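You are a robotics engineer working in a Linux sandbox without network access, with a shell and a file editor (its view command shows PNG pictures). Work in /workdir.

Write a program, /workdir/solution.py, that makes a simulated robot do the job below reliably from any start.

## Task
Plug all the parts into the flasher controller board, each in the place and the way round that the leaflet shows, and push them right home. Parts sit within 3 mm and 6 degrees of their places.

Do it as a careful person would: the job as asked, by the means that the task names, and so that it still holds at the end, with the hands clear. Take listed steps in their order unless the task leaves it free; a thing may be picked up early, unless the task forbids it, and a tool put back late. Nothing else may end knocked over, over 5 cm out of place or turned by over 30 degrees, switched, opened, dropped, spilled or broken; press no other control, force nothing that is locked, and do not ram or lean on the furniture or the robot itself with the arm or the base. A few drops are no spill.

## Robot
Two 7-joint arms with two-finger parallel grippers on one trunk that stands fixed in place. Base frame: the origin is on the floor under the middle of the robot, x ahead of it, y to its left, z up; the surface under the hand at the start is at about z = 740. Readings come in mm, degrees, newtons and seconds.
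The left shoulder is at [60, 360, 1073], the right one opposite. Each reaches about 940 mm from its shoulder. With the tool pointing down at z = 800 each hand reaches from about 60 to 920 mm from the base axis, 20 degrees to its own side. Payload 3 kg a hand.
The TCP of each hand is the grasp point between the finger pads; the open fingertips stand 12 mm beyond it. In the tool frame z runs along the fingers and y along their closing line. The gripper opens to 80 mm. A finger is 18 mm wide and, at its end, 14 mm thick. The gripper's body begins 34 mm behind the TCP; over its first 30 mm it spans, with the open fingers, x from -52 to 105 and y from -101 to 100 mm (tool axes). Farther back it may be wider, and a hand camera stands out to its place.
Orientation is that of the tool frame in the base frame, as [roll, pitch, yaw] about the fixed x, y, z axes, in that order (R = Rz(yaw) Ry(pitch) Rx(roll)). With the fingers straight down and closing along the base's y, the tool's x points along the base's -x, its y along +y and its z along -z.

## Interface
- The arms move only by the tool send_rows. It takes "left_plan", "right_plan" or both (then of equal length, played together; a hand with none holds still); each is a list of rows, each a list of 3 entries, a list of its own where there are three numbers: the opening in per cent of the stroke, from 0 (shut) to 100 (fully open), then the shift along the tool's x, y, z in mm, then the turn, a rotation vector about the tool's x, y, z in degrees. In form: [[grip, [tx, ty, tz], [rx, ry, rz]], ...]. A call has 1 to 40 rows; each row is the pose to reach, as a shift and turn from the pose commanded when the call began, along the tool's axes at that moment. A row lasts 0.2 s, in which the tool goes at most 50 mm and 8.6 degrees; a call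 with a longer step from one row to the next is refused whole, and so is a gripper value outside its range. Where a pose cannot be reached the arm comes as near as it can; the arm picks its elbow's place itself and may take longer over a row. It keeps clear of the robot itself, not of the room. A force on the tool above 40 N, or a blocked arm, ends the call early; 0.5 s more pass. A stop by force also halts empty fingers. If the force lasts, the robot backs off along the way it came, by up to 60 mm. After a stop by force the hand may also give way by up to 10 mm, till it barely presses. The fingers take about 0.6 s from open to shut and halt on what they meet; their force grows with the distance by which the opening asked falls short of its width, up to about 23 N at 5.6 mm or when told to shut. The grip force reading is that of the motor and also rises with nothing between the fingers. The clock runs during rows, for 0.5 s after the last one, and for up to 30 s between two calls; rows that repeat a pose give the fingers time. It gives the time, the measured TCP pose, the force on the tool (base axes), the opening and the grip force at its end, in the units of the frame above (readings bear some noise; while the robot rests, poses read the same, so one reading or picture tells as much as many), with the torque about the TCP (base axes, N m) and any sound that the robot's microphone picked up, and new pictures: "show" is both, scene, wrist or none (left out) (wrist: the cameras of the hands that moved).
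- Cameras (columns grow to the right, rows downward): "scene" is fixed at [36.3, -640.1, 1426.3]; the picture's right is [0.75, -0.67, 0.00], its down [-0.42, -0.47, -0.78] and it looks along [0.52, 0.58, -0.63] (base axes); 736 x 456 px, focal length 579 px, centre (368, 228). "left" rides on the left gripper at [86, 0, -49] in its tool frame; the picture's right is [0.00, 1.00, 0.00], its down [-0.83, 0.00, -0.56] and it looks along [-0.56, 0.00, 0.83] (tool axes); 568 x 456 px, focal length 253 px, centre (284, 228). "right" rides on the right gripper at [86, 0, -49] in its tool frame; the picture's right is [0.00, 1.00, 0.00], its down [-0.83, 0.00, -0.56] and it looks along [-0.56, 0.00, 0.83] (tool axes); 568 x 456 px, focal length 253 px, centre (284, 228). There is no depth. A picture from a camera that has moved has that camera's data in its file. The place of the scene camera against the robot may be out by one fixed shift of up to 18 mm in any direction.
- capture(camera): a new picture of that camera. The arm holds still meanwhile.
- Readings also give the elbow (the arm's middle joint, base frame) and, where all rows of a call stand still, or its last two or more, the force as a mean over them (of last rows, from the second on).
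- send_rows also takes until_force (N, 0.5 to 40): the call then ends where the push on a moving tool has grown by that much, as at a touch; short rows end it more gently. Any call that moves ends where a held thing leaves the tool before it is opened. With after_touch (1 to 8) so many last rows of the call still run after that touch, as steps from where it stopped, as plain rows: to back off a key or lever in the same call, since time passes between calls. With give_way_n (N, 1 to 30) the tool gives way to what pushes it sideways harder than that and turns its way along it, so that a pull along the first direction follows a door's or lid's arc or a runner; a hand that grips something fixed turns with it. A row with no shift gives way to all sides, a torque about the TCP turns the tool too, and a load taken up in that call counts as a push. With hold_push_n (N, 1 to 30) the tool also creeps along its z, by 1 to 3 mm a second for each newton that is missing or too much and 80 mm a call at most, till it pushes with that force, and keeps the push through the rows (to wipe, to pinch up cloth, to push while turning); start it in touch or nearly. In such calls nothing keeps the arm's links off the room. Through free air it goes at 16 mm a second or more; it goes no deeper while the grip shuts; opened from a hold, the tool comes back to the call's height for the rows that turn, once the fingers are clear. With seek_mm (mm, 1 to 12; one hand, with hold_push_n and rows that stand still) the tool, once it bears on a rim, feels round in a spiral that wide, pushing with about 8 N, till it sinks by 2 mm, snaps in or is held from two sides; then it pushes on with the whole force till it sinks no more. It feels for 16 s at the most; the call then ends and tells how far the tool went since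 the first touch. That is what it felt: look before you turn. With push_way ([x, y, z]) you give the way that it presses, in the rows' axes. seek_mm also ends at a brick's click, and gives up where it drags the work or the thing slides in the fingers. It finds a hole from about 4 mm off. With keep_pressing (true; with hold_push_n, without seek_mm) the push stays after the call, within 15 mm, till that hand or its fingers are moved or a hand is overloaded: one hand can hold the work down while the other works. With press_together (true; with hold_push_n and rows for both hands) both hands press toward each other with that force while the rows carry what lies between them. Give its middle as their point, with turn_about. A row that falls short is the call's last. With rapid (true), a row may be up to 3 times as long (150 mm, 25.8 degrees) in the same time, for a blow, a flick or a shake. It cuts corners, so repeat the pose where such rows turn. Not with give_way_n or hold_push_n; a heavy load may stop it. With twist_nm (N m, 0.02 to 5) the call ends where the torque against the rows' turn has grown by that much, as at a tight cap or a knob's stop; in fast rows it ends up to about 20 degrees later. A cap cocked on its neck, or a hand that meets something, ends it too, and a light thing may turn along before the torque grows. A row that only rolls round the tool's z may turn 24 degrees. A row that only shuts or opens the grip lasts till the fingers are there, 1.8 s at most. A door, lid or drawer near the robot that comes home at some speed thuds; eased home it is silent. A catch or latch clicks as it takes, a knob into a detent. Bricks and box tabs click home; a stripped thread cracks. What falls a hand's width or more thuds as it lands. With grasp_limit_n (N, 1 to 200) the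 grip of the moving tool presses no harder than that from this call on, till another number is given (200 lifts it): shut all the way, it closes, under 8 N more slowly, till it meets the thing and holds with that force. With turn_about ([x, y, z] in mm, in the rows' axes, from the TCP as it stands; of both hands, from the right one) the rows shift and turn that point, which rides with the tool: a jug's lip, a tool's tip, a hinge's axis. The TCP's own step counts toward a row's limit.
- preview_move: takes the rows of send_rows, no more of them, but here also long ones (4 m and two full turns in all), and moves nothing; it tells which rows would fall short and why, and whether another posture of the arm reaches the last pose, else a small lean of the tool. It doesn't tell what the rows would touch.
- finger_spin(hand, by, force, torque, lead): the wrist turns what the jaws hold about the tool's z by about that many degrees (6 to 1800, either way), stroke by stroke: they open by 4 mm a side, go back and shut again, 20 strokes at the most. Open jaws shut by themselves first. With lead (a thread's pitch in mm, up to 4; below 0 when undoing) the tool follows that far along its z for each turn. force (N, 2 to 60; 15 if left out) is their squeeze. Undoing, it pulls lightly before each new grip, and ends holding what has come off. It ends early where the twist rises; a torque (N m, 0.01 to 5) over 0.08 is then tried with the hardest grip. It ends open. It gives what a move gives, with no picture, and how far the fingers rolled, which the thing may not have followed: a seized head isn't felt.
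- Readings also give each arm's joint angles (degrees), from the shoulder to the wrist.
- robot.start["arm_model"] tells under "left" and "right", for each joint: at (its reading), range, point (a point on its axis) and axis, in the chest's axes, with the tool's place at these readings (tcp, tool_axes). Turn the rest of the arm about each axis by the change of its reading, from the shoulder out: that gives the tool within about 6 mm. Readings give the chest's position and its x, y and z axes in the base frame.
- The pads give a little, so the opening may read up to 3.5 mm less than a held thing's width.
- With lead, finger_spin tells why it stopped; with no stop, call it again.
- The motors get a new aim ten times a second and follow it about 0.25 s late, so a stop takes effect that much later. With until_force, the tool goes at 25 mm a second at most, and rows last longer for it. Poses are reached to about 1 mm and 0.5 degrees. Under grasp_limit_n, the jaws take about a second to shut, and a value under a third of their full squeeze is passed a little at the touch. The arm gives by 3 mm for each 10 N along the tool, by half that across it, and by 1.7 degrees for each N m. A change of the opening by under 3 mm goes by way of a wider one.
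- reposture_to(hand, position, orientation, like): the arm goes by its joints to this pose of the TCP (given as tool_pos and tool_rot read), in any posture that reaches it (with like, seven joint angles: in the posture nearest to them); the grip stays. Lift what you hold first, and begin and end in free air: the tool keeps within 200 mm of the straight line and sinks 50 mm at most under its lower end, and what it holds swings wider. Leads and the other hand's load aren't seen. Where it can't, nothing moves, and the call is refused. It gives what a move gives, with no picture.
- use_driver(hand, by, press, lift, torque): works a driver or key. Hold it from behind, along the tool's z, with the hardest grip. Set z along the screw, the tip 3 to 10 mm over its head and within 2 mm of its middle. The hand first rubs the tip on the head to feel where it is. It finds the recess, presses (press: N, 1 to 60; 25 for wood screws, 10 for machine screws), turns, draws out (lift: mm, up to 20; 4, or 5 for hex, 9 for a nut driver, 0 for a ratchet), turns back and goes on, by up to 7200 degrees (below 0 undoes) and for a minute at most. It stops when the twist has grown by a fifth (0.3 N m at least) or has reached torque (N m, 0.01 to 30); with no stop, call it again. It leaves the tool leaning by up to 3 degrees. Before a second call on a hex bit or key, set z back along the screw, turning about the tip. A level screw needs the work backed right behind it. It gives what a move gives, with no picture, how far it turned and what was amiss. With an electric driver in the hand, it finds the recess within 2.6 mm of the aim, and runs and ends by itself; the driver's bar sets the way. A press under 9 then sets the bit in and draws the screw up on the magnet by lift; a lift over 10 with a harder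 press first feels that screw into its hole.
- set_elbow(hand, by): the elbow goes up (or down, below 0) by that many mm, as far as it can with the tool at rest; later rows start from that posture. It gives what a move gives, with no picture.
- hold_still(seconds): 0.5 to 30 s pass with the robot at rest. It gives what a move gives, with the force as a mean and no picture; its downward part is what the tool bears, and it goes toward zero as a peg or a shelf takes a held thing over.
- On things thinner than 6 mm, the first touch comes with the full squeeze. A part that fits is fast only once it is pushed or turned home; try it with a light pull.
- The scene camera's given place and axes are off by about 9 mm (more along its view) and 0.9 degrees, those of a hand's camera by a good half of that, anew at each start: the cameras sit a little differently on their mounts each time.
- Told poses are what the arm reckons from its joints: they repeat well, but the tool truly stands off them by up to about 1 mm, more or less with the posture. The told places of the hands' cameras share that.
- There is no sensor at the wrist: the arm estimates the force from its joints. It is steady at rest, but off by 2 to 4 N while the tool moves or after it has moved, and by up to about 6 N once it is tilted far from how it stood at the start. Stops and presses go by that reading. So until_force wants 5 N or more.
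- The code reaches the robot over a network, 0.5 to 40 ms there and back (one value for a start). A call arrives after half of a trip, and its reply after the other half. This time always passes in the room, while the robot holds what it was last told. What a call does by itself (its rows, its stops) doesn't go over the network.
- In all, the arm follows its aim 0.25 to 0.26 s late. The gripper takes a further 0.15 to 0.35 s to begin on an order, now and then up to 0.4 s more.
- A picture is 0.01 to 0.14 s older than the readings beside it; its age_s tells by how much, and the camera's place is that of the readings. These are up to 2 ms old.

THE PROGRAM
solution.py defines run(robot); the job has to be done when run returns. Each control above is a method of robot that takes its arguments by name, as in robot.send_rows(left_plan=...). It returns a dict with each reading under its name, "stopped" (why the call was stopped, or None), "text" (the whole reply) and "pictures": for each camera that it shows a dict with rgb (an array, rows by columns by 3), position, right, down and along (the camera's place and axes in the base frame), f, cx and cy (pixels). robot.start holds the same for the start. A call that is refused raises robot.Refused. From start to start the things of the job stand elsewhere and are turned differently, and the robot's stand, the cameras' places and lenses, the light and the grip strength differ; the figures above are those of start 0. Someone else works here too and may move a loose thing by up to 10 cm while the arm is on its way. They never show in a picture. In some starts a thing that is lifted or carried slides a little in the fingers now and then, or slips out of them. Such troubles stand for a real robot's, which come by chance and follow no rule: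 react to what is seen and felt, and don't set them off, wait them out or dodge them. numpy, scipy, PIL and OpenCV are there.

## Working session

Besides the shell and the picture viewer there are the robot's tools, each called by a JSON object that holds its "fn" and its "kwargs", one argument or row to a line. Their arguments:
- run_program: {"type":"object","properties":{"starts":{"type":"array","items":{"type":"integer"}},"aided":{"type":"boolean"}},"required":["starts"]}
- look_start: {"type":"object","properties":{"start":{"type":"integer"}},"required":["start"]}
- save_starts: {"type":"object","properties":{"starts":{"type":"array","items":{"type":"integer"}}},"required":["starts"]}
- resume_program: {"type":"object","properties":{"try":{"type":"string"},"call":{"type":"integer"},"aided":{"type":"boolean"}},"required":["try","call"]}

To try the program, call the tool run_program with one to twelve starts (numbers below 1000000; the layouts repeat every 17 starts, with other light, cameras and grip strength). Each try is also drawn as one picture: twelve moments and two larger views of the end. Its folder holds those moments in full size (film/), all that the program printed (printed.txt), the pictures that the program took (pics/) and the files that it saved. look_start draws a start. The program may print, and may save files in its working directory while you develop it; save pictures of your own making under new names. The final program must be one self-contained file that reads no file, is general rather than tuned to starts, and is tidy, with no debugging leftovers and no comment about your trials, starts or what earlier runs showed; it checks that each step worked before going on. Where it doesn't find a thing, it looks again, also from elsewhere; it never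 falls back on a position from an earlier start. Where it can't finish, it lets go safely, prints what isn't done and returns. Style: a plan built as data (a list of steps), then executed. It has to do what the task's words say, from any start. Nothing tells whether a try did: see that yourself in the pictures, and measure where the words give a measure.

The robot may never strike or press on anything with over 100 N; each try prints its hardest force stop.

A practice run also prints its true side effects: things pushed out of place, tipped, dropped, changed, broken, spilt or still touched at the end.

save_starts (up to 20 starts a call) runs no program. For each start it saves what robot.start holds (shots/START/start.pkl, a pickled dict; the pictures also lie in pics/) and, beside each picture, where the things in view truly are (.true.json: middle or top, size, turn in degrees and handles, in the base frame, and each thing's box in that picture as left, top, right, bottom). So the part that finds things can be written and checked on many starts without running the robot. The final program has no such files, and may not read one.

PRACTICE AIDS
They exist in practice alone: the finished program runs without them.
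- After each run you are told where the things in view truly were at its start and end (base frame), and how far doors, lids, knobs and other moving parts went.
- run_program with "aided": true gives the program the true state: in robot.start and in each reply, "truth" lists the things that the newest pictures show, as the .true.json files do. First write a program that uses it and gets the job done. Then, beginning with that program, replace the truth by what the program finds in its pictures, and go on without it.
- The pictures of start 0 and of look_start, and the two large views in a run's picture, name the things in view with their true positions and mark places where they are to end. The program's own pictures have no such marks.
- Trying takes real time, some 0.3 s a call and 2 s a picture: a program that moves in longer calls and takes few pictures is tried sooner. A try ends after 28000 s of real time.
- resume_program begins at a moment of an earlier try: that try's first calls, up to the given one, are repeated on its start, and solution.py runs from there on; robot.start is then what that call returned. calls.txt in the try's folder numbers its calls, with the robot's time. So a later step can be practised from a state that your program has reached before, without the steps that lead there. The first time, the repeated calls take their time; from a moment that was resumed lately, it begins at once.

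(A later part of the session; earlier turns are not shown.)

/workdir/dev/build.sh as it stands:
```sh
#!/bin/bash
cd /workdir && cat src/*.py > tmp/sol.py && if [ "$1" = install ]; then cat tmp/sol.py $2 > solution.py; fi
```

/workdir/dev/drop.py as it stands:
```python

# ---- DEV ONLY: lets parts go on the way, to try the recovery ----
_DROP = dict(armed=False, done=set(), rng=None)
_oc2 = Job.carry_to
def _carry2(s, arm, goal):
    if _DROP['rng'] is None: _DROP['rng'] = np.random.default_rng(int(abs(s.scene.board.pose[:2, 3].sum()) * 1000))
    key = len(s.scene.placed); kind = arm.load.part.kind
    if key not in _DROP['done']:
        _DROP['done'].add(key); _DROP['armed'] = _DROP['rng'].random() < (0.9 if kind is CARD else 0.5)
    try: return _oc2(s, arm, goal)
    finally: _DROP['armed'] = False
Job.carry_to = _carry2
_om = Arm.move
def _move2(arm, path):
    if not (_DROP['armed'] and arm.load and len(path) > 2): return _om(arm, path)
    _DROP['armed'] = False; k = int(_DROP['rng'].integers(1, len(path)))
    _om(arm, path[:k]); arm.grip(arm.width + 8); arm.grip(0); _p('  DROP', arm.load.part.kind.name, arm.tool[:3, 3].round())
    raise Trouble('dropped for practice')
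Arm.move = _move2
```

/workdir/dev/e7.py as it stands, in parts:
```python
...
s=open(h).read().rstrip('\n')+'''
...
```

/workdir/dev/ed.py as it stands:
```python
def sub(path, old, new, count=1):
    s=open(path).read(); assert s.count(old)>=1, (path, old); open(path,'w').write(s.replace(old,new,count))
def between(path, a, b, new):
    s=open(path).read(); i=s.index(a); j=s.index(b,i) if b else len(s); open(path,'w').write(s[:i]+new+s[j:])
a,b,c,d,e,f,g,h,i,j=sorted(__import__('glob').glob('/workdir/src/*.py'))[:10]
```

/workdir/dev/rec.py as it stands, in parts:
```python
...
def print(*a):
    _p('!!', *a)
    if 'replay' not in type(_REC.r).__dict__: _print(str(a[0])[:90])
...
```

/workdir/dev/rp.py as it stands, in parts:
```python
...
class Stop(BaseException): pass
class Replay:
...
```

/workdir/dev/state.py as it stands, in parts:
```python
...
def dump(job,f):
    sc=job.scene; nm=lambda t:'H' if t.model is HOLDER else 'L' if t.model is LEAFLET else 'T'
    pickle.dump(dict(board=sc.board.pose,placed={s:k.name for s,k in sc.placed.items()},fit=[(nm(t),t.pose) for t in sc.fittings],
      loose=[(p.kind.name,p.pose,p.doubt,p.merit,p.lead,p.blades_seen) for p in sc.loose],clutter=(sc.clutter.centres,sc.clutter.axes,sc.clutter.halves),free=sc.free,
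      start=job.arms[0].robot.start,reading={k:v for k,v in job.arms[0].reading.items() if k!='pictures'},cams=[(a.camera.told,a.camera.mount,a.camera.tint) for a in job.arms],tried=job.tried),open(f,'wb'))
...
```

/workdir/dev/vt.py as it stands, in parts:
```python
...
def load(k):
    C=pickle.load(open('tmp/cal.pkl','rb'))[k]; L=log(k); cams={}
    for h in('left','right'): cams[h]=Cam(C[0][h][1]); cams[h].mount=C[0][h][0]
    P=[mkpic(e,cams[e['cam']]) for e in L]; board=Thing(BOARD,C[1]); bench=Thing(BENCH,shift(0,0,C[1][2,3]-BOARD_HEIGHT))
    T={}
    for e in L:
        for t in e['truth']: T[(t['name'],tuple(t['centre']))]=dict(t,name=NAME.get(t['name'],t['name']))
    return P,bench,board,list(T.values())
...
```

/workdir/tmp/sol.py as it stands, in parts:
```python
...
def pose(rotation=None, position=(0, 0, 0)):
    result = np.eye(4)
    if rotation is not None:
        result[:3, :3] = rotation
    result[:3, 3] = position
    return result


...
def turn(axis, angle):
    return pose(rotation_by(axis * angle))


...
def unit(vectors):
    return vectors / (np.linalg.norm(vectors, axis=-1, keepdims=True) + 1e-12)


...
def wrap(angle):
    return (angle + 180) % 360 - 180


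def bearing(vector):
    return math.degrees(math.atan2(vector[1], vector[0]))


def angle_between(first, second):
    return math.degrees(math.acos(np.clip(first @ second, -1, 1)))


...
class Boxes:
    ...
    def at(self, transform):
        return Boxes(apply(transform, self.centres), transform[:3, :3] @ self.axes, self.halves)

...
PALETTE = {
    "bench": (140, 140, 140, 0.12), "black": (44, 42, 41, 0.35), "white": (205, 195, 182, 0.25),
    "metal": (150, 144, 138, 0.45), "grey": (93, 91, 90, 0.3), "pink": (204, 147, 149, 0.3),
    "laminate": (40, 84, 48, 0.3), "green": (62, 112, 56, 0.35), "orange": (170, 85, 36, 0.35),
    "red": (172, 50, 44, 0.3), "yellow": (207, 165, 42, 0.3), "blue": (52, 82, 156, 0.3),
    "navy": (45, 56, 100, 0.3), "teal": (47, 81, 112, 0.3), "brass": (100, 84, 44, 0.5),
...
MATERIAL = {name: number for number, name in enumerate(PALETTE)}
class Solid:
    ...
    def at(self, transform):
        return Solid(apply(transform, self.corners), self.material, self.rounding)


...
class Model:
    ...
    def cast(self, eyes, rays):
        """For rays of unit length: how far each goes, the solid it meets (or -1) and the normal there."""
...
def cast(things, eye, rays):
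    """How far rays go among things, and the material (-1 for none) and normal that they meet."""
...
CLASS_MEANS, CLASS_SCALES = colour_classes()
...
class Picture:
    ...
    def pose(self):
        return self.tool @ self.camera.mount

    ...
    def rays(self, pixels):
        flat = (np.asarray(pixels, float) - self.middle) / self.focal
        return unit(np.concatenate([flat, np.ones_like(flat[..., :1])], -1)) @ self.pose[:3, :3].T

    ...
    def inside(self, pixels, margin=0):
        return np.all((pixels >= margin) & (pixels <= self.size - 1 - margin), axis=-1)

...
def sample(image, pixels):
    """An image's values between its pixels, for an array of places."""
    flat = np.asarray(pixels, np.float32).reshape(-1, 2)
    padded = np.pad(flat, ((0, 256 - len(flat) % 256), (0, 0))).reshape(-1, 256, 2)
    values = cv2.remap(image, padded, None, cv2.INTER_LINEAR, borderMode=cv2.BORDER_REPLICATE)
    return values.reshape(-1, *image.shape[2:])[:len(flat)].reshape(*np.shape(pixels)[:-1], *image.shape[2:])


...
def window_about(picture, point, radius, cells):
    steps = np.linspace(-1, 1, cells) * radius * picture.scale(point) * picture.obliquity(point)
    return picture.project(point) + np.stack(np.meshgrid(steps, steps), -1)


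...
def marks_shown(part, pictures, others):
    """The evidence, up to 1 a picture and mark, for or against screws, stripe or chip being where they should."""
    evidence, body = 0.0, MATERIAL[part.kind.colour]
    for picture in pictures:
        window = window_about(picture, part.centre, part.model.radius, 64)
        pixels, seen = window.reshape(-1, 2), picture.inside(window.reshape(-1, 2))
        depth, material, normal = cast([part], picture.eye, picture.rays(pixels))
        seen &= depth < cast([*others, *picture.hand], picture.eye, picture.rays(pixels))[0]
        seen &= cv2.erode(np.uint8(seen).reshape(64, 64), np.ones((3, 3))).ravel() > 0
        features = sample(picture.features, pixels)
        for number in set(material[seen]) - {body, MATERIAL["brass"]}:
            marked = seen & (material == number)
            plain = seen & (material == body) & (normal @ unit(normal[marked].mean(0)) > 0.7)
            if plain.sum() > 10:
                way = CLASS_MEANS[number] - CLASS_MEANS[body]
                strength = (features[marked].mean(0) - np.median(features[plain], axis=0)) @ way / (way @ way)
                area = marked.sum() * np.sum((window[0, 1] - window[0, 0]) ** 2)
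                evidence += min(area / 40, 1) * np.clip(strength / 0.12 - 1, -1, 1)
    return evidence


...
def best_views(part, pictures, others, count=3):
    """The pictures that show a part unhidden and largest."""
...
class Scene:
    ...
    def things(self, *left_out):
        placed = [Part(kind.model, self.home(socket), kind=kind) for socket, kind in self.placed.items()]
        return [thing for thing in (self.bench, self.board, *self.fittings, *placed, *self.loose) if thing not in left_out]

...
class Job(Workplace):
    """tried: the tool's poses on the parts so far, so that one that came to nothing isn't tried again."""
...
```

```bash
cd /workdir; cat src/j_job.py; cat dev/rec.py; cat dev/u9.py dev/u8.py
```

```text
# ----------------------------------------------------------------------------------------------
# The job
# ----------------------------------------------------------------------------------------------

@dataclass(frozen=True)
class Step:
    kind: Kind
    socket: str

    def __str__(self):
        return f"{self.kind.name} into {self.socket}"


PLAN = [
    Step(ORANGE_PLUG, "12 V IN"), Step(GREEN_PLUG, "LAMP 1"), Step(GREEN_PLUG, "LAMP 2"), Step(GREEN_PLUG, "LAMP 3"),
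    Step(CARD, "TIMER"), Step(RELAY, "RELAY 1"), Step(RELAY, "RELAY 2"), Step(RELAY, "RELAY 3"),
    Step(KNOB, "RATE"), Step(BUZZER, "BUZZER"),
    Step(BLUE_FUSE, "FUSE 3"), Step(YELLOW_FUSE, "FUSE 2"), Step(RED_FUSE, "FUSE 1"),
]

TOUCH, DRAG, PUSH = 6.0, 9.0, 23.0
# How a held part may be off: across the camera's sight, slid down, and slid round the fingers' closing line.
OFFSETS = ((-2, 0, 0), (2, 0, 0), *itertools.product([0], (0, 3.5, 6, 8.5), (0, 12, -12, 24, -24)))


def found_in_hand(part, picture, others):
    """A held part where a picture from that hand shows it: about where it should be, unless it has clearly slid."""
    pivot, rivals = picture.tool @ shift(0, 0, 7), []
    sight = unit(part.centre - picture.eye)
    sideways, shows_height = unit(np.cross(sight, pivot[:3, 1])), sight[2] > -0.93
    for across, drop, swing in OFFSETS if shows_height else OFFSETS[:3]:
        where = shift(across * sideways - drop * Z) @ pivot @ turn(Y, swing) @ inverse(pivot) @ part.pose
        sigmas = (0.5, 0.05, 0.5, 0.7, 4 if drop or swing else 1.5, 0.7)
        rival = fit(part.at(where, doubt_of(where, sigmas, pivot)), [picture], others, (3, 2, 1.5))
        merit = 0.5 * agreement(rival, [picture], others) + 0.75 * edge_support(rival, [picture], others)
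        rivals.append((merit - 0.07 * bool(drop or swing) - 0.004 * (abs(across) + drop) - 0.002 * abs(swing), rival))
    return max(rivals, key=lambda pair: pair[0])[1]


class Job(Workplace):
    """tried: the tool's poses on the parts so far, so that one that came to nothing isn't tried again."""

    def __init__(self, robot, plan):
        super().__init__(robot, [step.kind for step in plan])
        self.tried = []

    def choose(self, step):
        """A part for a step and its next move, which is None if no such part can be pinched where it lies."""
        home = self.scene.home(step.socket)
        parts = sorted((part for part in self.scene.loose if part.kind is step.kind), key=lambda part: distance(part.pose, home))
        if not parts:
            raise Impasse("the part is nowhere to be seen")
        for part in parts:
            if part.kind is BUZZER and part.upright and not part.blades_seen:
                part = self.find_blades(part)
            move = Planner(self.scene, self.arms, part, step.socket, self.tried).next_move()
            if move:
                break
        return part, move

    def take(self, part, move):
        arm, grasp = move.arm, move.grasp
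        self.set_out(move.course)
        arm.opening = grasp.opening
        self.go_over(arm, grasp.pick, left_out=part)
        seen = self.look_at(arm, part)
        change = step_between(part.pose, seen.pose)
        if np.linalg.norm(change[3:]) > 20 or seen.blades_seen != part.blades_seen:
            raise Trouble("it doesn't lie as it did")
        swing = rotation_vector(seen.pose @ inverse(part.pose))[2]
        pick = shift(*seen.centre[:2], 0) @ turn(Z, swing) @ shift(*-part.centre[:2], 0) @ grasp.pick
        self.tried.append(grasp.pick)
        arm.move_to(raised(pick, HOVER - 15))
        if arm.feel(raised(pick, -4 * grasp.grounded), TOUCH, slowly=10):
            if not grasp.grounded or arm.tool[2, 3] > pick[2, 3] + 2.5:
                raise Trouble("the fingers met something")
            arm.move([raised(arm.tool, 1.0 if abs(tool_tilt(pick)) < 10 else 0.3)] * 2)
        held = inverse(arm.tool) @ seen.pose
        arm.grip(0)
        if not grasp.width - grasp.hold.thin - 3.5 < arm.width < max(grasp.width + 3.5, grasp.span + 1):
            raise Trouble(f"the fingers shut to {arm.width:.1f} mm")
        if arm.width < grasp.width + 1.5:
            held = pinched(held, grasp.hold)
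        if arm.width < grasp.width - 3.5:
            held = held @ shift(0, 0, -grasp.hold.thin / 2)
        self.forget(seen)
        arm.load = Load(seen.at(held), arm.width, arm.tool)
        arm.move_to(hover_over(arm.tool))

    def carry_to(self, arm, goal):
        """Brings the load over a goal, finds how it sits in the fingers, and gives the picture."""
        load = arm.load
        self.go_over(arm, load.tool_for(goal))
        if arm.lost_load:
            raise Trouble("it slipped out of the fingers")
        picture = arm.picture()
        load.part = load.part.at(inverse(picture.tool) @ found_in_hand(arm.held, picture, self.scene.things()).pose)
        if not has_room(load.tool_for(goal), finger_boxes(round(load.width)), self.scene):
            raise Trouble("it has turned in the fingers")
        return picture

    def lower(self, arm, put):
        """Lowers the load until it rests."""
        arm.move_to(raised(put, HOVER - 15))
        if arm.feel(raised(put, -2.5), TOUCH - 1, slowly=8):
            arm.move([raised(arm.tool, 0.3)])

    def let_go(self, arm):
        arm.load = None
        arm.grip(arm.width + RELEASE)
        arm.move_to(hover_over(arm.tool))

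    def set_down(self, arm, goal):
        self.carry_to(arm, goal)
        self.lower(arm, arm.load.tool_for(goal))
        aside = arm.held.centre - apply(goal, arm.load.part.model.centre)
        part = self.note(replace(arm.held, pose=shift(*aside[:2], 0) @ goal, blades_seen=False).settled_on(self.scene.level))
        self.let_go(arm)
        self.look_at(arm, part)

    def push_in(self, arm, goal):
        """Feels the load into its socket and pushes it home. Tells whether it snapped in."""
        put, depth = arm.load.tool_for(goal), arm.load.part.kind.depth
        arm.move_to(raised(put, HOVER - 15))
        arm.sounds = ""
        arm.feel(raised(put, -2), TOUCH + 2, slowly=depth + 6)
        height = arm.tool[2, 3] - put[2, 3]
        if height > depth - 1.4 and "snap" not in arm.sounds:
            arm.seek(PUSH, 3)
        else:
            arm.feel(raised(arm.tool, -height - 12), PUSH, slowly=25)
        return "snap" in arm.sounds

    def plug_in(self, arm, step, goal):
        """Tries the load in its socket: as the board was found, then as the last picture shows it, then turned a little."""
        for by_picture, way in ((False, 0), (True, 0), (False, 1), (False, -1))[:4 if step.kind is BUZZER else 3]:
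            picture = self.carry_to(arm, goal)
            correction = picture.tool @ inverse(self.registered(picture, [arm.held]).tool)
            aim = goal @ turn(Z, 11 * way * (step.kind is BUZZER))
            if self.push_in(arm, correction @ aim if by_picture else aim):
                self.let_go(arm)
                return self.check_seat(arm, step, goal)
            arm.move_to(raised(arm.tool, 25))
        raise Impasse("it doesn't go in")

    def seat_of(self, arm, kind, goal):
        """A part as the hand above its socket sees it there, and whether it is right home."""
        home, pictures, others = Part(kind.model, goal, kind=kind, lead=1.0), [], self.scene.things()
        for picture in self.views_of(arm, home.centre):
            pictures.append(self.registered(picture, [home]))
            snug = fitted(loosened(home, (0.4, 0.4, 0.4, 0.7, 0.7, 0.7)), pictures, others)
            loose = max((fitted(loosened(home.at(raised(goal, height)), (1.5, 1.5, 2.5, 4, 4, 4)), pictures, others)
                         for height in (0, 4, 8)), key=lambda part: part.merit)
            for part in (loose, snug):
                miss = step_between(goal, part.pose)
                if (np.linalg.norm(miss[:3]) < 1.8 and np.linalg.norm(miss[3:]) < 5
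                        and part.merit > max(loose.merit - 0.06, SURE - 0.05)):
                    return part, True
        return loose, False

    def press_on(self, part, force, onward=np.zeros(3)):
        """Presses on the top of a part with the shut fingers, and may draw it onward. Gives the arm that did."""
        top = np.r_[part.centre[:2], apply(part.pose, part.model.corners)[:, 2].max() - 1]
        obstacles, fingers = self.scene.obstacles(), finger_boxes(0)
        ways = ((0, 0), (0, 4), (0, 8), (-20, 0), (20, 0), (35, 0))
        tools = [(min(comfort(shift(share * onward) @ tool, fingers, obstacles, self.scene.level) for share in (0.3, 0.6, 1))
                  - ahead / 4 - abs(tilt) / 10 - 3 * repeats(tool, self.tried), tool)
                 for yaw, (tilt, ahead) in itertools.product(range(0, 360, 15), ways)
                 for tool in [tool_pose(top + ahead * unit(onward), yaw, tilt) @ shift(9 * np.sign(tilt), 0, -FINGERTIP)]]
        found = self.best_visit(tools, fingers, self.arms)
        if not found:
            raise NoWay("there is no room for the fingers")
        arm, tool = found
        self.tried.append(tool)
        arm.grip(0)
        self.go_over(arm, tool)
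        arm.feel(raised(tool, -part.kind.depth - 8), force, slowly=20)
        if onward.any():
            arm.slide(onward, force)
        arm.move_to(hover_over(arm.tool))
        return arm

    def drag_clear(self, part, step):
        """Draws a part that can't be pinched where it lies into the open, and looks for it there."""
        drags = Planner(self.scene, self.arms, part, step.socket, self.tried).drags()
        self.forget(part)
        for onward in drags[:12]:
            with contextlib.suppress(NoWay):
                self.press_on(part, DRAG, onward)
                self.leads += [part.centre + onward, part.centre]
                return self.search()
        raise Impasse("there is no room for the fingers")

    def check_seat(self, arm, step, goal):
        """Enters a part as plugged in, if it is right home or can be pressed home."""
        part, at_home = self.seat_of(arm, step.kind, goal)
        miss = step_between(goal, part.pose)
        if not at_home and part.merit > SURE and math.hypot(*miss[:2]) < 2 and np.linalg.norm(miss[3:]) < 20:
            part, at_home = self.seat_of(self.press_on(part, PUSH), step.kind, goal)
        if not at_home:
            self.leads.append(part.centre)
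            if part.merit > SURE:
                self.note(part)
            raise Trouble("it doesn't sit right")
        self.scene.placed[step.socket] = step.kind

    def put_back(self, arm):
        """Lowers a load with the hand as it was at the pick: where it came from or, if that was the board, on a spot."""
        scene, pick = self.scene, arm.load.pick
        if height_under([scene.board], [pick[:3, 3]])[0] > scene.level:
            height = pick[2, 3] + scene.level - arm.fingers.at(pick).lowest + 1
            tools = [(-number, shift(*spot[:2], height) @ turn(Z, yaw) @ pose(pick[:3, :3]))
                     for number, spot in enumerate(scene.spots(pick[:3, 3], scene.obstacles())) for yaw in range(0, 360, 45)]
            pick = (self.best_visit(tools, arm.fingers, [arm]) or (arm, pick))[1]
        self.go_over(arm, pick)
        self.lower(arm, pick)

    def free_hands(self):
        """Puts a load back or, failing that, down where it is, and lifts the hands clear."""
        for arm in self.arms:
            if arm.load:
                arm.grip(0)
                try:
                    if not arm.lost_load:
                        self.put_back(arm)
                except Trouble:
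                    arm.feel(raised(arm.tool, self.scene.level - arm.fingers.at(arm.tool).lowest - 2), TOUCH)
                self.leads.append(arm.held.centre)
                arm.load = None
            if arm.opening == 0:
                arm.grip(arm.width + RELEASE)
            if self.scene and arm.tool[2, 3] < self.scene.level + 80:
                arm.send(glide(arm.tool, hover_over(arm.tool), step=20))

    def advance(self, step):
        """Brings a part for a step one move nearer to its socket, or into it."""
        part, move = self.choose(step)
        if not move:
            self.drag_clear(part, step)
            return
        self.take(part, move)
        if move.plugs_in:
            self.plug_in(move.arm, step, move.goal)
        else:
            self.set_down(move.arm, move.goal)

    def carry_out(self, step):
        """Works on a step until it is done. After a trouble it frees the hands and finds what has gone missing."""
        for _ in range(10):
            try:
                self.advance(step)
            except Impasse:
                raise
            except Trouble as trouble:
                print(f"{step}: {trouble}")
                self.free_hands()
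                if self.leads:
                    self.search()
            if step.socket in self.scene.placed:
                return
        raise Impasse("it takes too many moves")

    def work_through(self, plan):
        """Does the steps in order, and gives those it had to leave. The bench is surveyed anew before one is left."""
        left, surveyed = [], False
        for step in plan:
            for _ in range(4):
                try:
                    if not surveyed:
                        self.free_hands()
                        self.survey()
                    self.carry_out(step)
                    surveyed = True
                    break
                except Trouble as trouble:
                    print(f"{step}: {trouble}")
                    surveyed = False
            else:
                left.append(step)
                self.needed.remove(step.kind)
                if len(left) > 2:
                    return left + plan[plan.index(step) + 1:]
        return left


def run(robot):
    job = Job(robot, PLAN)
    left = job.work_through(PLAN)
    with contextlib.suppress(Trouble):
        job.free_hands()
        job.park(*job.arms)
    print(f"Not done: {'; '.join(map(str, left))}" if left else "All the parts are plugged in.")


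# ---- DEV ONLY: recording ----
import pickle, traceback, time as _time
class _Rec:
    def __init__(s, r):
        s.r, s.start, s.Refused, s.log, s.n = r, r.start, r.Refused, [], 0
        s.log.append(('start', {}, s.strip(r.start)))
    def strip(s, reply):
        out = dict(reply)
        out['pictures'] = {c: {k: v for k, v in p.items() if k != 'rgb'} for c, p in (reply.get('pictures') or {}).items()}
        return out
    def __getattr__(s, name):
        def call(**kw):
            s.n += 1
            try: reply = getattr(s.r, name)(**kw)
            except s.Refused as e:
                s.log.append((name, kw, str(e))); raise
            s.log.append((name, kw, s.strip(reply)))
            return reply
        return call
_REC = None
_EVENTS = []
def _ev(tag, **data):
    _EVENTS.append((_REC.n if _REC else 0, tag, data))
def _wrap(cls, name, after=None):
    f = getattr(cls, name)
    def g(self, *a, **k):
        n0 = _REC.n
        r = f(self, *a, **k)
        if after: after(self, r, n0, *a, **k)
        return r
    setattr(cls, name, g)
_LINES = []
_print = print
def _p(*a):
    _LINES.append(' '.join(map(str, (f'[{_REC.n}]', *a))))
    if 'replay' in type(_REC.r).__dict__: _print(_LINES[-1], flush=True)
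def print(*a):
    _p('!!', *a)
    if 'replay' not in type(_REC.r).__dict__: _print(str(a[0])[:90])
def _desc(m):
    put = m.goal @ inverse(m.grasp.held)
    return f"{m.arm.name[0]}{'>' if m.plugs_in else '~'}({tool_yaw(m.grasp.pick):.0f},{tool_tilt(m.grasp.pick):.0f}|{tool_yaw(put):.0f},{tool_tilt(put):.0f} w{m.grasp.width:.0f}+{m.grasp.opening-m.grasp.span:.0f})"
_wrap(Job, 'choose', lambda s, r, n, step: _p(step.socket, 'NONE', r[0].centre.round()) if r[1] is None else (_ev('choose', socket=step.socket, pose=r[0].pose, goal=r[1].goal), _p(step.socket, r[0].centre.round(), f'up {r[0].pose[2,2]:.1f}', _desc(r[1]))))
_wrap(Job, 'take_stock', lambda s, r, n, *a: _p('stock', len(s.scene.loose), ' '.join(f'{p.merit:.2f}' for p in s.scene.loose), [k.name for k in s.missing()]))
_wrap(Job, 'look_for_missing', lambda s, r, n, pics, aim=None: _p('  looked', len(pics), aim is not None and aim[:2].round(), 'doubts', len(r), 'missing', [k.name for k in s.missing()], 'last', s.scene.loose and (s.scene.loose[-1].kind.name, s.scene.loose[-1].centre.round(), round(s.scene.loose[-1].merit, 2))))
_wrap(Job, 'look_at', lambda s, r, n, arm, part: _p(f'  look {(r.centre-part.centre).round(1)} merit {r.merit:.2f} lead {r.lead:.1f} calls {_REC.n-n}'))
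_wrap(Job, 'find_blades', lambda s, r, n, b: (_ev('blades', pose=r.pose), _p(f'  blades {bearing(r.pose[:3,0]):.0f} {r.blades_seen} calls {_REC.n-n}', [(t['yaw']) for t in s.arms[0].reading.get('truth') or [] if t['name'] == 'buzzer'])))
_wrap(Job, 'seat_of', lambda s, r, n, arm, kind, goal: _p(f'  seat {r[1]} {step_between(goal, r[0].pose).round(1)} merit {r[0].merit:.2f} calls {_REC.n-n}'))
_wrap(Job, 'push_in', lambda s, r, n, arm, goal: _p(f'  push {r} off {(arm.tool - arm.load.tool_for(goal))[:3,3].round(1)} {arm.sounds}', 'seek' * ('seek_mm' in _REC.log[-1][1])))
_oc = Job.carry_to
def _carry(s, arm, goal):
    before = arm.load.part.pose; c = arm.load.part.model.centre
    try: return _oc(s, arm, goal)
    finally:
        if _REC.log[-1][0] == 'capture':
            now = arm.load.part.pose; _ev('carried', held=now, before=before, kind=arm.load.part.kind.name)
            t = [apply(inverse(arm.tool), t['centre']) for t in _REC.log[-1][2].get('truth') or []]; t = [(x - apply(now, c)).round(1) for x in t if np.linalg.norm(x - apply(now, c)) < 20]
            _p(f'  held {(apply(now, c) - apply(before, c)).round(1)} {rotation_vector(now @ inverse(before)).round(1)} true', *t)
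Job.carry_to = _carry
_wrap(Job, 'put_back', lambda s, r, n, arm: _p('  put back at', arm.tool[:3,3].round()))
_run = run
def run(robot):
    global _REC
    np.set_printoptions(suppress=True, precision=2, linewidth=170)
    _REC = _Rec(robot)
    try: _run(_REC)
    except Exception: _print(traceback.format_exc()[-250:]); _p('!! CRASH', traceback.format_exc())
    finally:
        if 'replay' not in type(robot).__dict__: pickle.dump((_REC.log, _EVENTS), open('rec.pkl', 'wb')); open('log.txt', 'w').write('\n'.join(_LINES) + '\n')
_wrap(Job, 'press_on', lambda s, r, n, part, force, onward=None: _p('  touched', r.name, r.tool[:3,3].round(1), round(tool_yaw(r.tool)), round(tool_tilt(r.tool)), onward))
from q import *
run=sys.argv[1]; kind=KIND[sys.argv[2]]
orf=sol.refined
def rf(guesses,pictures,others):
    guesses=list(guesses); r=orf(guesses,pictures,others)
    print(len(guesses),[(p.centre.round().tolist(),round(angle_between(p.pose[:3,2],Z)),round(bearing(p.pose[:3,0])),round(float(p.merit),2)) for p in r])
    if len(guesses)>5:
        for p in r:
            V=best_views(p,pictures,others); print('    agree %.2f outline %.2f marks'%(agreement(p,V,others),edge_support(p,V,others)),[round(marks_shown(p,[v],others),2) for v in V],[round(v.scale(p.centre),2) for v in V])
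    return r
sol.refined=rf
ofp=sol.find_parts
def fp(kinds,pictures,others,wanted):
    r=ofp([kind],pictures,others,wanted); print('=>',[(p.centre.round(),round(p.merit,2)) for p in r]); print([(t.pose[:3,3].round(),round(bearing(t.pose[:3,0]))) for t in others if t.model is HOLDER])
    if r: V=best_views(r[0],pictures,others,4); sheet([overlay(p,r[:1],others,sc=4,crop=40) for p in V],4,'tmp/a.png')
    raise Stop()
sol.find_parts=fp
try: sol.run(Replay(run))
except Stop: pass
# the survey's parts against the truth
from q import *
NAME={'green plug':'green terminal plug','orange plug':'orange terminal plug','knob':'black knob'}
def job(run):
    J={}
    def stock(s,pictures,o=sol.Job.take_stock):
        t0=time.time(); o(s,pictures); J['t']=time.time()-t0; J['job']=s; raise Stop()
    old=sol.Job.take_stock; sol.Job.take_stock=stock; R=Replay(run)
    try: sol.run(R)
    except Stop: pass
    sol.Job.take_stock=old
    T=[t for e in R.log[:R.n+1] if not isinstance(e[2],str) for t in e[2].get('truth') or []]; s=J['job']; out=f"{run} {J['t']:.0f}s missing {[k.name for k in s.missing()]} leads {np.round(s.leads).tolist()}"
    for p in s.scene.loose:
        t=min((t for t in T if t['name']==NAME.get(p.kind.name,p.kind.name)),key=lambda t:math.dist(t['centre'],p.centre))
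        tilt=angle_between(p.pose[:3,2],Z); dy=wrap(bearing(p.pose[:3,0])-t['yaw'])
        if math.dist(t['centre'],p.centre)>3.2 or abs(tilt-t['tilt'])>7 or (len(p.kind.turns)==1 and abs(dy)>8): out+=f"\n   {p.kind.name} {t['centre']} off {(p.centre-t['centre']).round(1)} tilt {tilt:.0f}/{t['tilt']} dyaw {dy:.0f} merit {p.merit:.2f}"
    return out
if __name__=='__main__':
    from multiprocessing import Pool
    with Pool(2) as pool:
        for o in pool.imap(job,sys.argv[1:]): print(o,flush=True)
```

```bash
cd /workdir; cat dev/q.py; cat dev/state.py | head -60; ls runs | tr '\n' ' '
```

```text
# helper: replay to a call and hand back the job
from rp import *
import io, contextlib
def cache(run):
    of=sol.find_parts
    def cached(kinds,pictures,others,wanted):
        f=f'tmp/cache_{run}.pkl'; big=len(pictures)>8 and not getattr(cached,'used',0)
        if big: cached.used=1
        if big and os.path.exists(f): return [Part(KIND[n].model,w,d,KIND[n],m,l) for n,w,d,m,l in pickle.load(open(f,'rb'))]
        r=of(kinds,pictures,others,wanted)
        if big: pickle.dump([(p.kind.name,p.pose,p.doubt,p.merit,p.lead) for p in r],open(f,'wb'))
        return r
    sol.find_parts=cached
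    return of
def pic_at(job,R,n):
    h=R.log[n][1]['camera']; arm=job.arms[h=='right']; shot=R.shot(n,h)
    w=R.log[[k for k in range(n) if R.log[k][0]!='capture'][-1]][2][h+'_width']
    return Picture(shot,arm.camera,told_pose(shot)@inverse(arm.camera.told),w)
def upto(run,n,quiet=True,rec=True):
    J={}
    init=sol.Job.__init__
    def spy(s,*a): init(s,*a); J['job']=s
    sol.Job.__init__=spy
    R=Replay(run,n)
    with contextlib.redirect_stdout(io.StringIO() if quiet else sys.stdout):
        try: sol.run(R)
        except Stop: pass
    sol.Job.__init__=init
    return J['job'],R
def joints(run):
    log,_=pickle.load(open(f'runs/{run}/rec.pkl','rb'))
    for n,(nm,kw,r) in enumerate(log):
        if nm=='send_rows':
            h='left' if 'left_plan' in kw else 'right'
            if len(kw[h+'_plan'])>8 and 'until_force' not in kw: print(n,h[0],np.round(r[h+'_tool_pos']),np.round(r[h+'_tool_rot']),np.round(r[h+'_joint angles']))
# state.py RUN call [drop]: replays a run up to a call and keeps the scene for offline planning
from q import *
def dump(job,f):
    sc=job.scene; nm=lambda t:'H' if t.model is HOLDER else 'L' if t.model is LEAFLET else 'T'
    pickle.dump(dict(board=sc.board.pose,placed={s:k.name for s,k in sc.placed.items()},fit=[(nm(t),t.pose) for t in sc.fittings],
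      loose=[(p.kind.name,p.pose,p.doubt,p.merit,p.lead,p.blades_seen) for p in sc.loose],clutter=(sc.clutter.centres,sc.clutter.axes,sc.clutter.halves),free=sc.free,
      start=job.arms[0].robot.start,reading={k:v for k,v in job.arms[0].reading.items() if k!='pictures'},cams=[(a.camera.told,a.camera.mount,a.camera.tint) for a in job.arms],tried=job.tried),open(f,'wb'))
class R0: pass
def state(run,n):
    d=pickle.load(open(f'/workdir/tmp/state_{run}_{n}.pkl','rb')); M=dict(H=HOLDER,L=LEAFLET,T=TAPE)
    sc=Scene(Thing(BOARD,d['board']),{s:KIND[k] for s,k in d['placed'].items()},[Thing(M[m],w) for m,w in d['fit']],[Part(KIND[n].model,w,db,KIND[n],m,l,b) for n,w,db,m,l,b in d['loose']],Boxes(*d['clutter']),d['free'])
    r=R0(); r.start=d['start']; rd=dict(r.start); arms=[Arm(r,h,rd) for h in('left','right')]; rd.update(d['reading'])
    for a,(t,m,c) in zip(arms,d['cams']): a.camera=Camera(t,m,c)
    return sc,arms,d['tried']
if __name__=='__main__':
    run=sys.argv[1]; ns=sorted(map(int,sys.argv[2].split(',')))
    exec(open('dev/rec.py').read()+(open('dev/drop.py').read() if len(sys.argv)>3 else ''),sol.__dict__)
    J={}; init=sol.Job.__init__
    def spy(s,*a): init(s,*a); J['job']=s
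    sol.Job.__init__=spy
    R=Replay(run,ns[-1]); oc=sol.Job.choose
    def choose(s,step):
        if R.n in ns: dump(s,f'tmp/state_{run}_{R.n}.pkl'); sys.stderr.write(f'dumped {R.n}\n')
        if R.n>=ns[-1]: raise Stop()
        return oc(s,step)
    sol.Job.choose=choose
    with contextlib.redirect_stdout(io.StringIO()):
        try: sol.run(R)
        except Stop: pass
    print('ended at',R.n)
002_start1 003_start0 004_start0 005_start0 006_start0 006_start1 006_start2 006_start3 006_start4 006_start5 006_start6 006_start7 006_start8 007_start10 007_start11 007_start12 007_start13 007_start14 007_start15 007_start16 007_start9 008_start0 008_start1 008_start2 009_start0 009_start1 009_start2 010_start10 010_start3 010_start4 010_start5 010_start6 010_start7 010_start8 010_start9 011_start0 012_start2 012_start3 012_start4 013_start10 013_start11 013_start12 013_start13 013_start14 013_start15 013_start16 013_start5 013_start6 013_start7 013_start8 013_start9 014_start17 014_start18 014_start19 014_start20 014_start21 014_start22 014_start23 014_start24 014_start25 014_start26 015_start35 015_start37 015_start41 015_start43 015_start54 015_start71 016_start3 017_start1 017_start10 017_start11 017_start2 017_start28 017_start3 017_start45 017_start5 017_start6 017_start7 017_start8 017_start88 
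```

```bash
cd /workdir; cat > dev/w1.py <<'EOF'
# feature differences of the marks, right way round and wrong way round, in the survey
from q import *
NAME={'green plug':'green terminal plug','orange plug':'orange terminal plug','knob':'black knob'}
def diffs(part,pictures,others):
    out=[]; body=MATERIAL[part.kind.colour]
    for picture in pictures:
        window = window_about(picture, part.centre, part.model.radius, 64)
        pixels, seen = window.reshape(-1, 2), picture.inside(window.reshape(-1, 2))
        depth, material, normal = cast([part], picture.eye, picture.rays(pixels))
        seen &= depth < cast([*others, *picture.hand], picture.eye, picture.rays(pixels))[0]
        seen &= cv2.erode(np.uint8(seen).reshape(64, 64), np.ones((3, 3))).ravel() > 0
        features = sample(picture.features, pixels)
        for number in set(material[seen]) - {body, MATERIAL["brass"]}:
            marked = seen & (material == number)
            plain = seen & (material == body) & (normal @ unit(normal[marked].mean(0)) > 0.7)
            if plain.sum() > 10:
                area = marked.sum() * np.sum((window[0, 1] - window[0, 0]) ** 2)
                out.append((list(PALETTE)[number],area,features[marked].mean(0) - np.median(features[plain], axis=0)))
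    return out
def job(run):
    J={}
    def stock(s,pictures,o=sol.Job.take_stock):
        o(s,pictures); J['job']=s; J['p']=pictures; raise Stop()
    old=sol.Job.take_stock; sol.Job.take_stock=stock; R=Replay(run)
    try: sol.run(R)
    except Stop: pass
    sol.Job.take_stock=old
    T=[t for e in R.log[:R.n+1] if not isinstance(e[2],str) for t in e[2].get('truth') or []]; s=J['job']; rows=[]
    for p in s.scene.loose:
        if len(p.kind.turns)>1: continue
        t=min((t for t in T if t['name']==NAME.get(p.kind.name,p.kind.name)),key=lambda t:math.dist(t['centre'],p.centre))
        tilt=angle_between(p.pose[:3,2],Z); dy=wrap(bearing(p.pose[:3,0])-t['yaw'])
        if abs(tilt-t['tilt'])>7 or abs(dy)>8: continue
        O=s.scene.things(p); V=best_views(p,J['p'],O,4)
        for right,q in((1,p),(0,p.at(p.pose@turn(Z,180)))):
            rows+=[(run,p.kind.name,right,*d) for d in diffs(q,V,O)]
    return rows
if __name__=='__main__':
    from multiprocessing import Pool
    with Pool(2) as pool: rows=sum(pool.map(job,sys.argv[1:]),[])
    pickle.dump(rows,open('tmp/w1.pkl','wb'))
EOF
dev/build.sh; timeout 570 python3 dev/w1.py 017_start1 017_start10 017_start11 017_start2 017_start3 017_start5 017_start6 017_start7 017_start8 013_start12 013_start13 013_start14; python3 - <<'EOF'
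import pickle,numpy as np,collections
rows=pickle.load(open('/workdir/tmp/w1.pkl','rb'))
np.set_printoptions(suppress=True,precision=3)
G=collections.defaultdict(list)
for run,k,right,m,a,d in rows:
    if a>15: G[k,m,right].append(d)
for key in sorted(G):
    D=np.array(G[key]); print(key,len(D),'mean',D.mean(0),'sd',D.std(0))
EOF
```

```text
('green plug', 'black', 0) 111 mean [-0.045  0.027  0.026] sd [0.02  0.012 0.044]
('green plug', 'black', 1) 110 mean [ 0.006  0.008 -0.44 ] sd [0.083 0.049 0.135]
('green plug', 'metal', 0) 26 mean [ 0.005 -0.003  0.007] sd [0.029 0.02  0.019]
('green plug', 'metal', 1) 30 mean [ 0.218 -0.118  0.178] sd [0.094 0.051 0.118]
('orange plug', 'black', 0) 42 mean [0.035 0.082 0.025] sd [0.021 0.041 0.036]
('orange plug', 'black', 1) 42 mean [ 0.043 -0.026 -0.447] sd [0.072 0.084 0.139]
('orange plug', 'metal', 0) 14 mean [ 0.005 -0.     0.003] sd [0.019 0.029 0.023]
('orange plug', 'metal', 1) 5 mean [-0.103 -0.172  0.022] sd [0.083 0.125 0.083]
('relay', 'white', 0) 126 mean [-0.004 -0.008 -0.008] sd [0.008 0.023 0.028]
('relay', 'white', 1) 126 mean [0.005 0.037 0.986] sd [0.008 0.015 0.143]
('timer card', 'black', 0) 8 mean [ 0.189  0.287 -0.189] sd [0.045 0.072 0.093]
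('timer card', 'black', 1) 35 mean [ 0.097  0.349 -0.323] sd [0.034 0.082 0.056]
('timer card', 'metal', 0) 1 mean [ 0.224  0.299 -0.282] sd [0. 0. 0.]
('timer card', 'metal', 1) 15 mean [0.222 0.521 0.319] sd [0.039 0.075 0.218]
```

```bash
cd /workdir/dev; python3 - <<'EOF'
from ed import *
sub(f,"""                way = CLASS_MEANS[number] - CLASS_MEANS[body]
""","""                way = -1.2 * Z if number == MATERIAL["black"] else CLASS_MEANS[number] - CLASS_MEANS[body]
""")
EOF
cd ..; dev/build.sh; timeout 570 python3 dev/u8.py 017_start8 017_start1 017_start10 017_start11 017_start2 017_start3 017_start5 017_start6 017_start7 013_start12 013_start13 013_start14 013_start15 013_start16
```

```text
017_start8 66s missing ['timer card'] leads []
017_start1 71s missing ['timer card'] leads []
017_start10 64s missing ['timer card'] leads [[692.0, -423.0, 748.0], [710.0, -422.0, 748.0]]
017_start11 74s missing [] leads []
017_start2 58s missing [] leads [[601.0, -273.0, 748.0]]
017_start3 78s missing [] leads [[902.0, -205.0, 787.0], [499.0, -501.0, 750.0], [729.0, -465.0, 759.0], [436.0, -40.0, 748.0]]
017_start5 86s missing [] leads []
017_start6 62s missing [] leads [[584.0, -268.0, 750.0]]
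017_start7 54s missing [] leads []
   green plug [625.0, 162.0, 748.0] off [0.2 0.3 0.4] tilt 90/90 dyaw -71 merit 0.82
013_start12 66s missing [] leads []
013_start13 71s missing ['timer card'] leads [[451.0, -165.0, 769.0]]
013_start14 62s missing [] leads [[692.0, -423.0, 748.0]]
013_start15 88s missing [] leads [[819.0, -44.0, 781.0]]
013_start16 78s missing [] leads []
```

```bash
cd /workdir; dev/build.sh install dev/rec.py; timeout 400 python3 dev/rp.py 017_start2 2>&1 | tail -8 | cut -c1-200
```

```text
[297]   held [-0.2  0.4 -0.7] [ 0.1 -1.3  0. ] true [-0.3 -0.6  1. ]
[303]   look [ 0.6 -0.7  0.1] merit 0.98 lead 0.0 calls 1
[303] FUSE 1 [390. 286. 742.] up 0.0 r>(-135,48|-0,-41 w19+9)
[308]   look [-1.6  0.7  0.1] merit 0.98 lead 0.0 calls 1
[316]   held [0.3 0.1 0.6] [-0.6 -0.3  0.2] true [ 0.9 -0.2  0.2]
[319]   push True off [-0.1  0.5 -3.2] snap 
[323]   seat True [-0.1  0.4  0.1 -0.1  0.2  0.1] merit 0.82 calls 1
[325] !! All the parts are plugged in.
```

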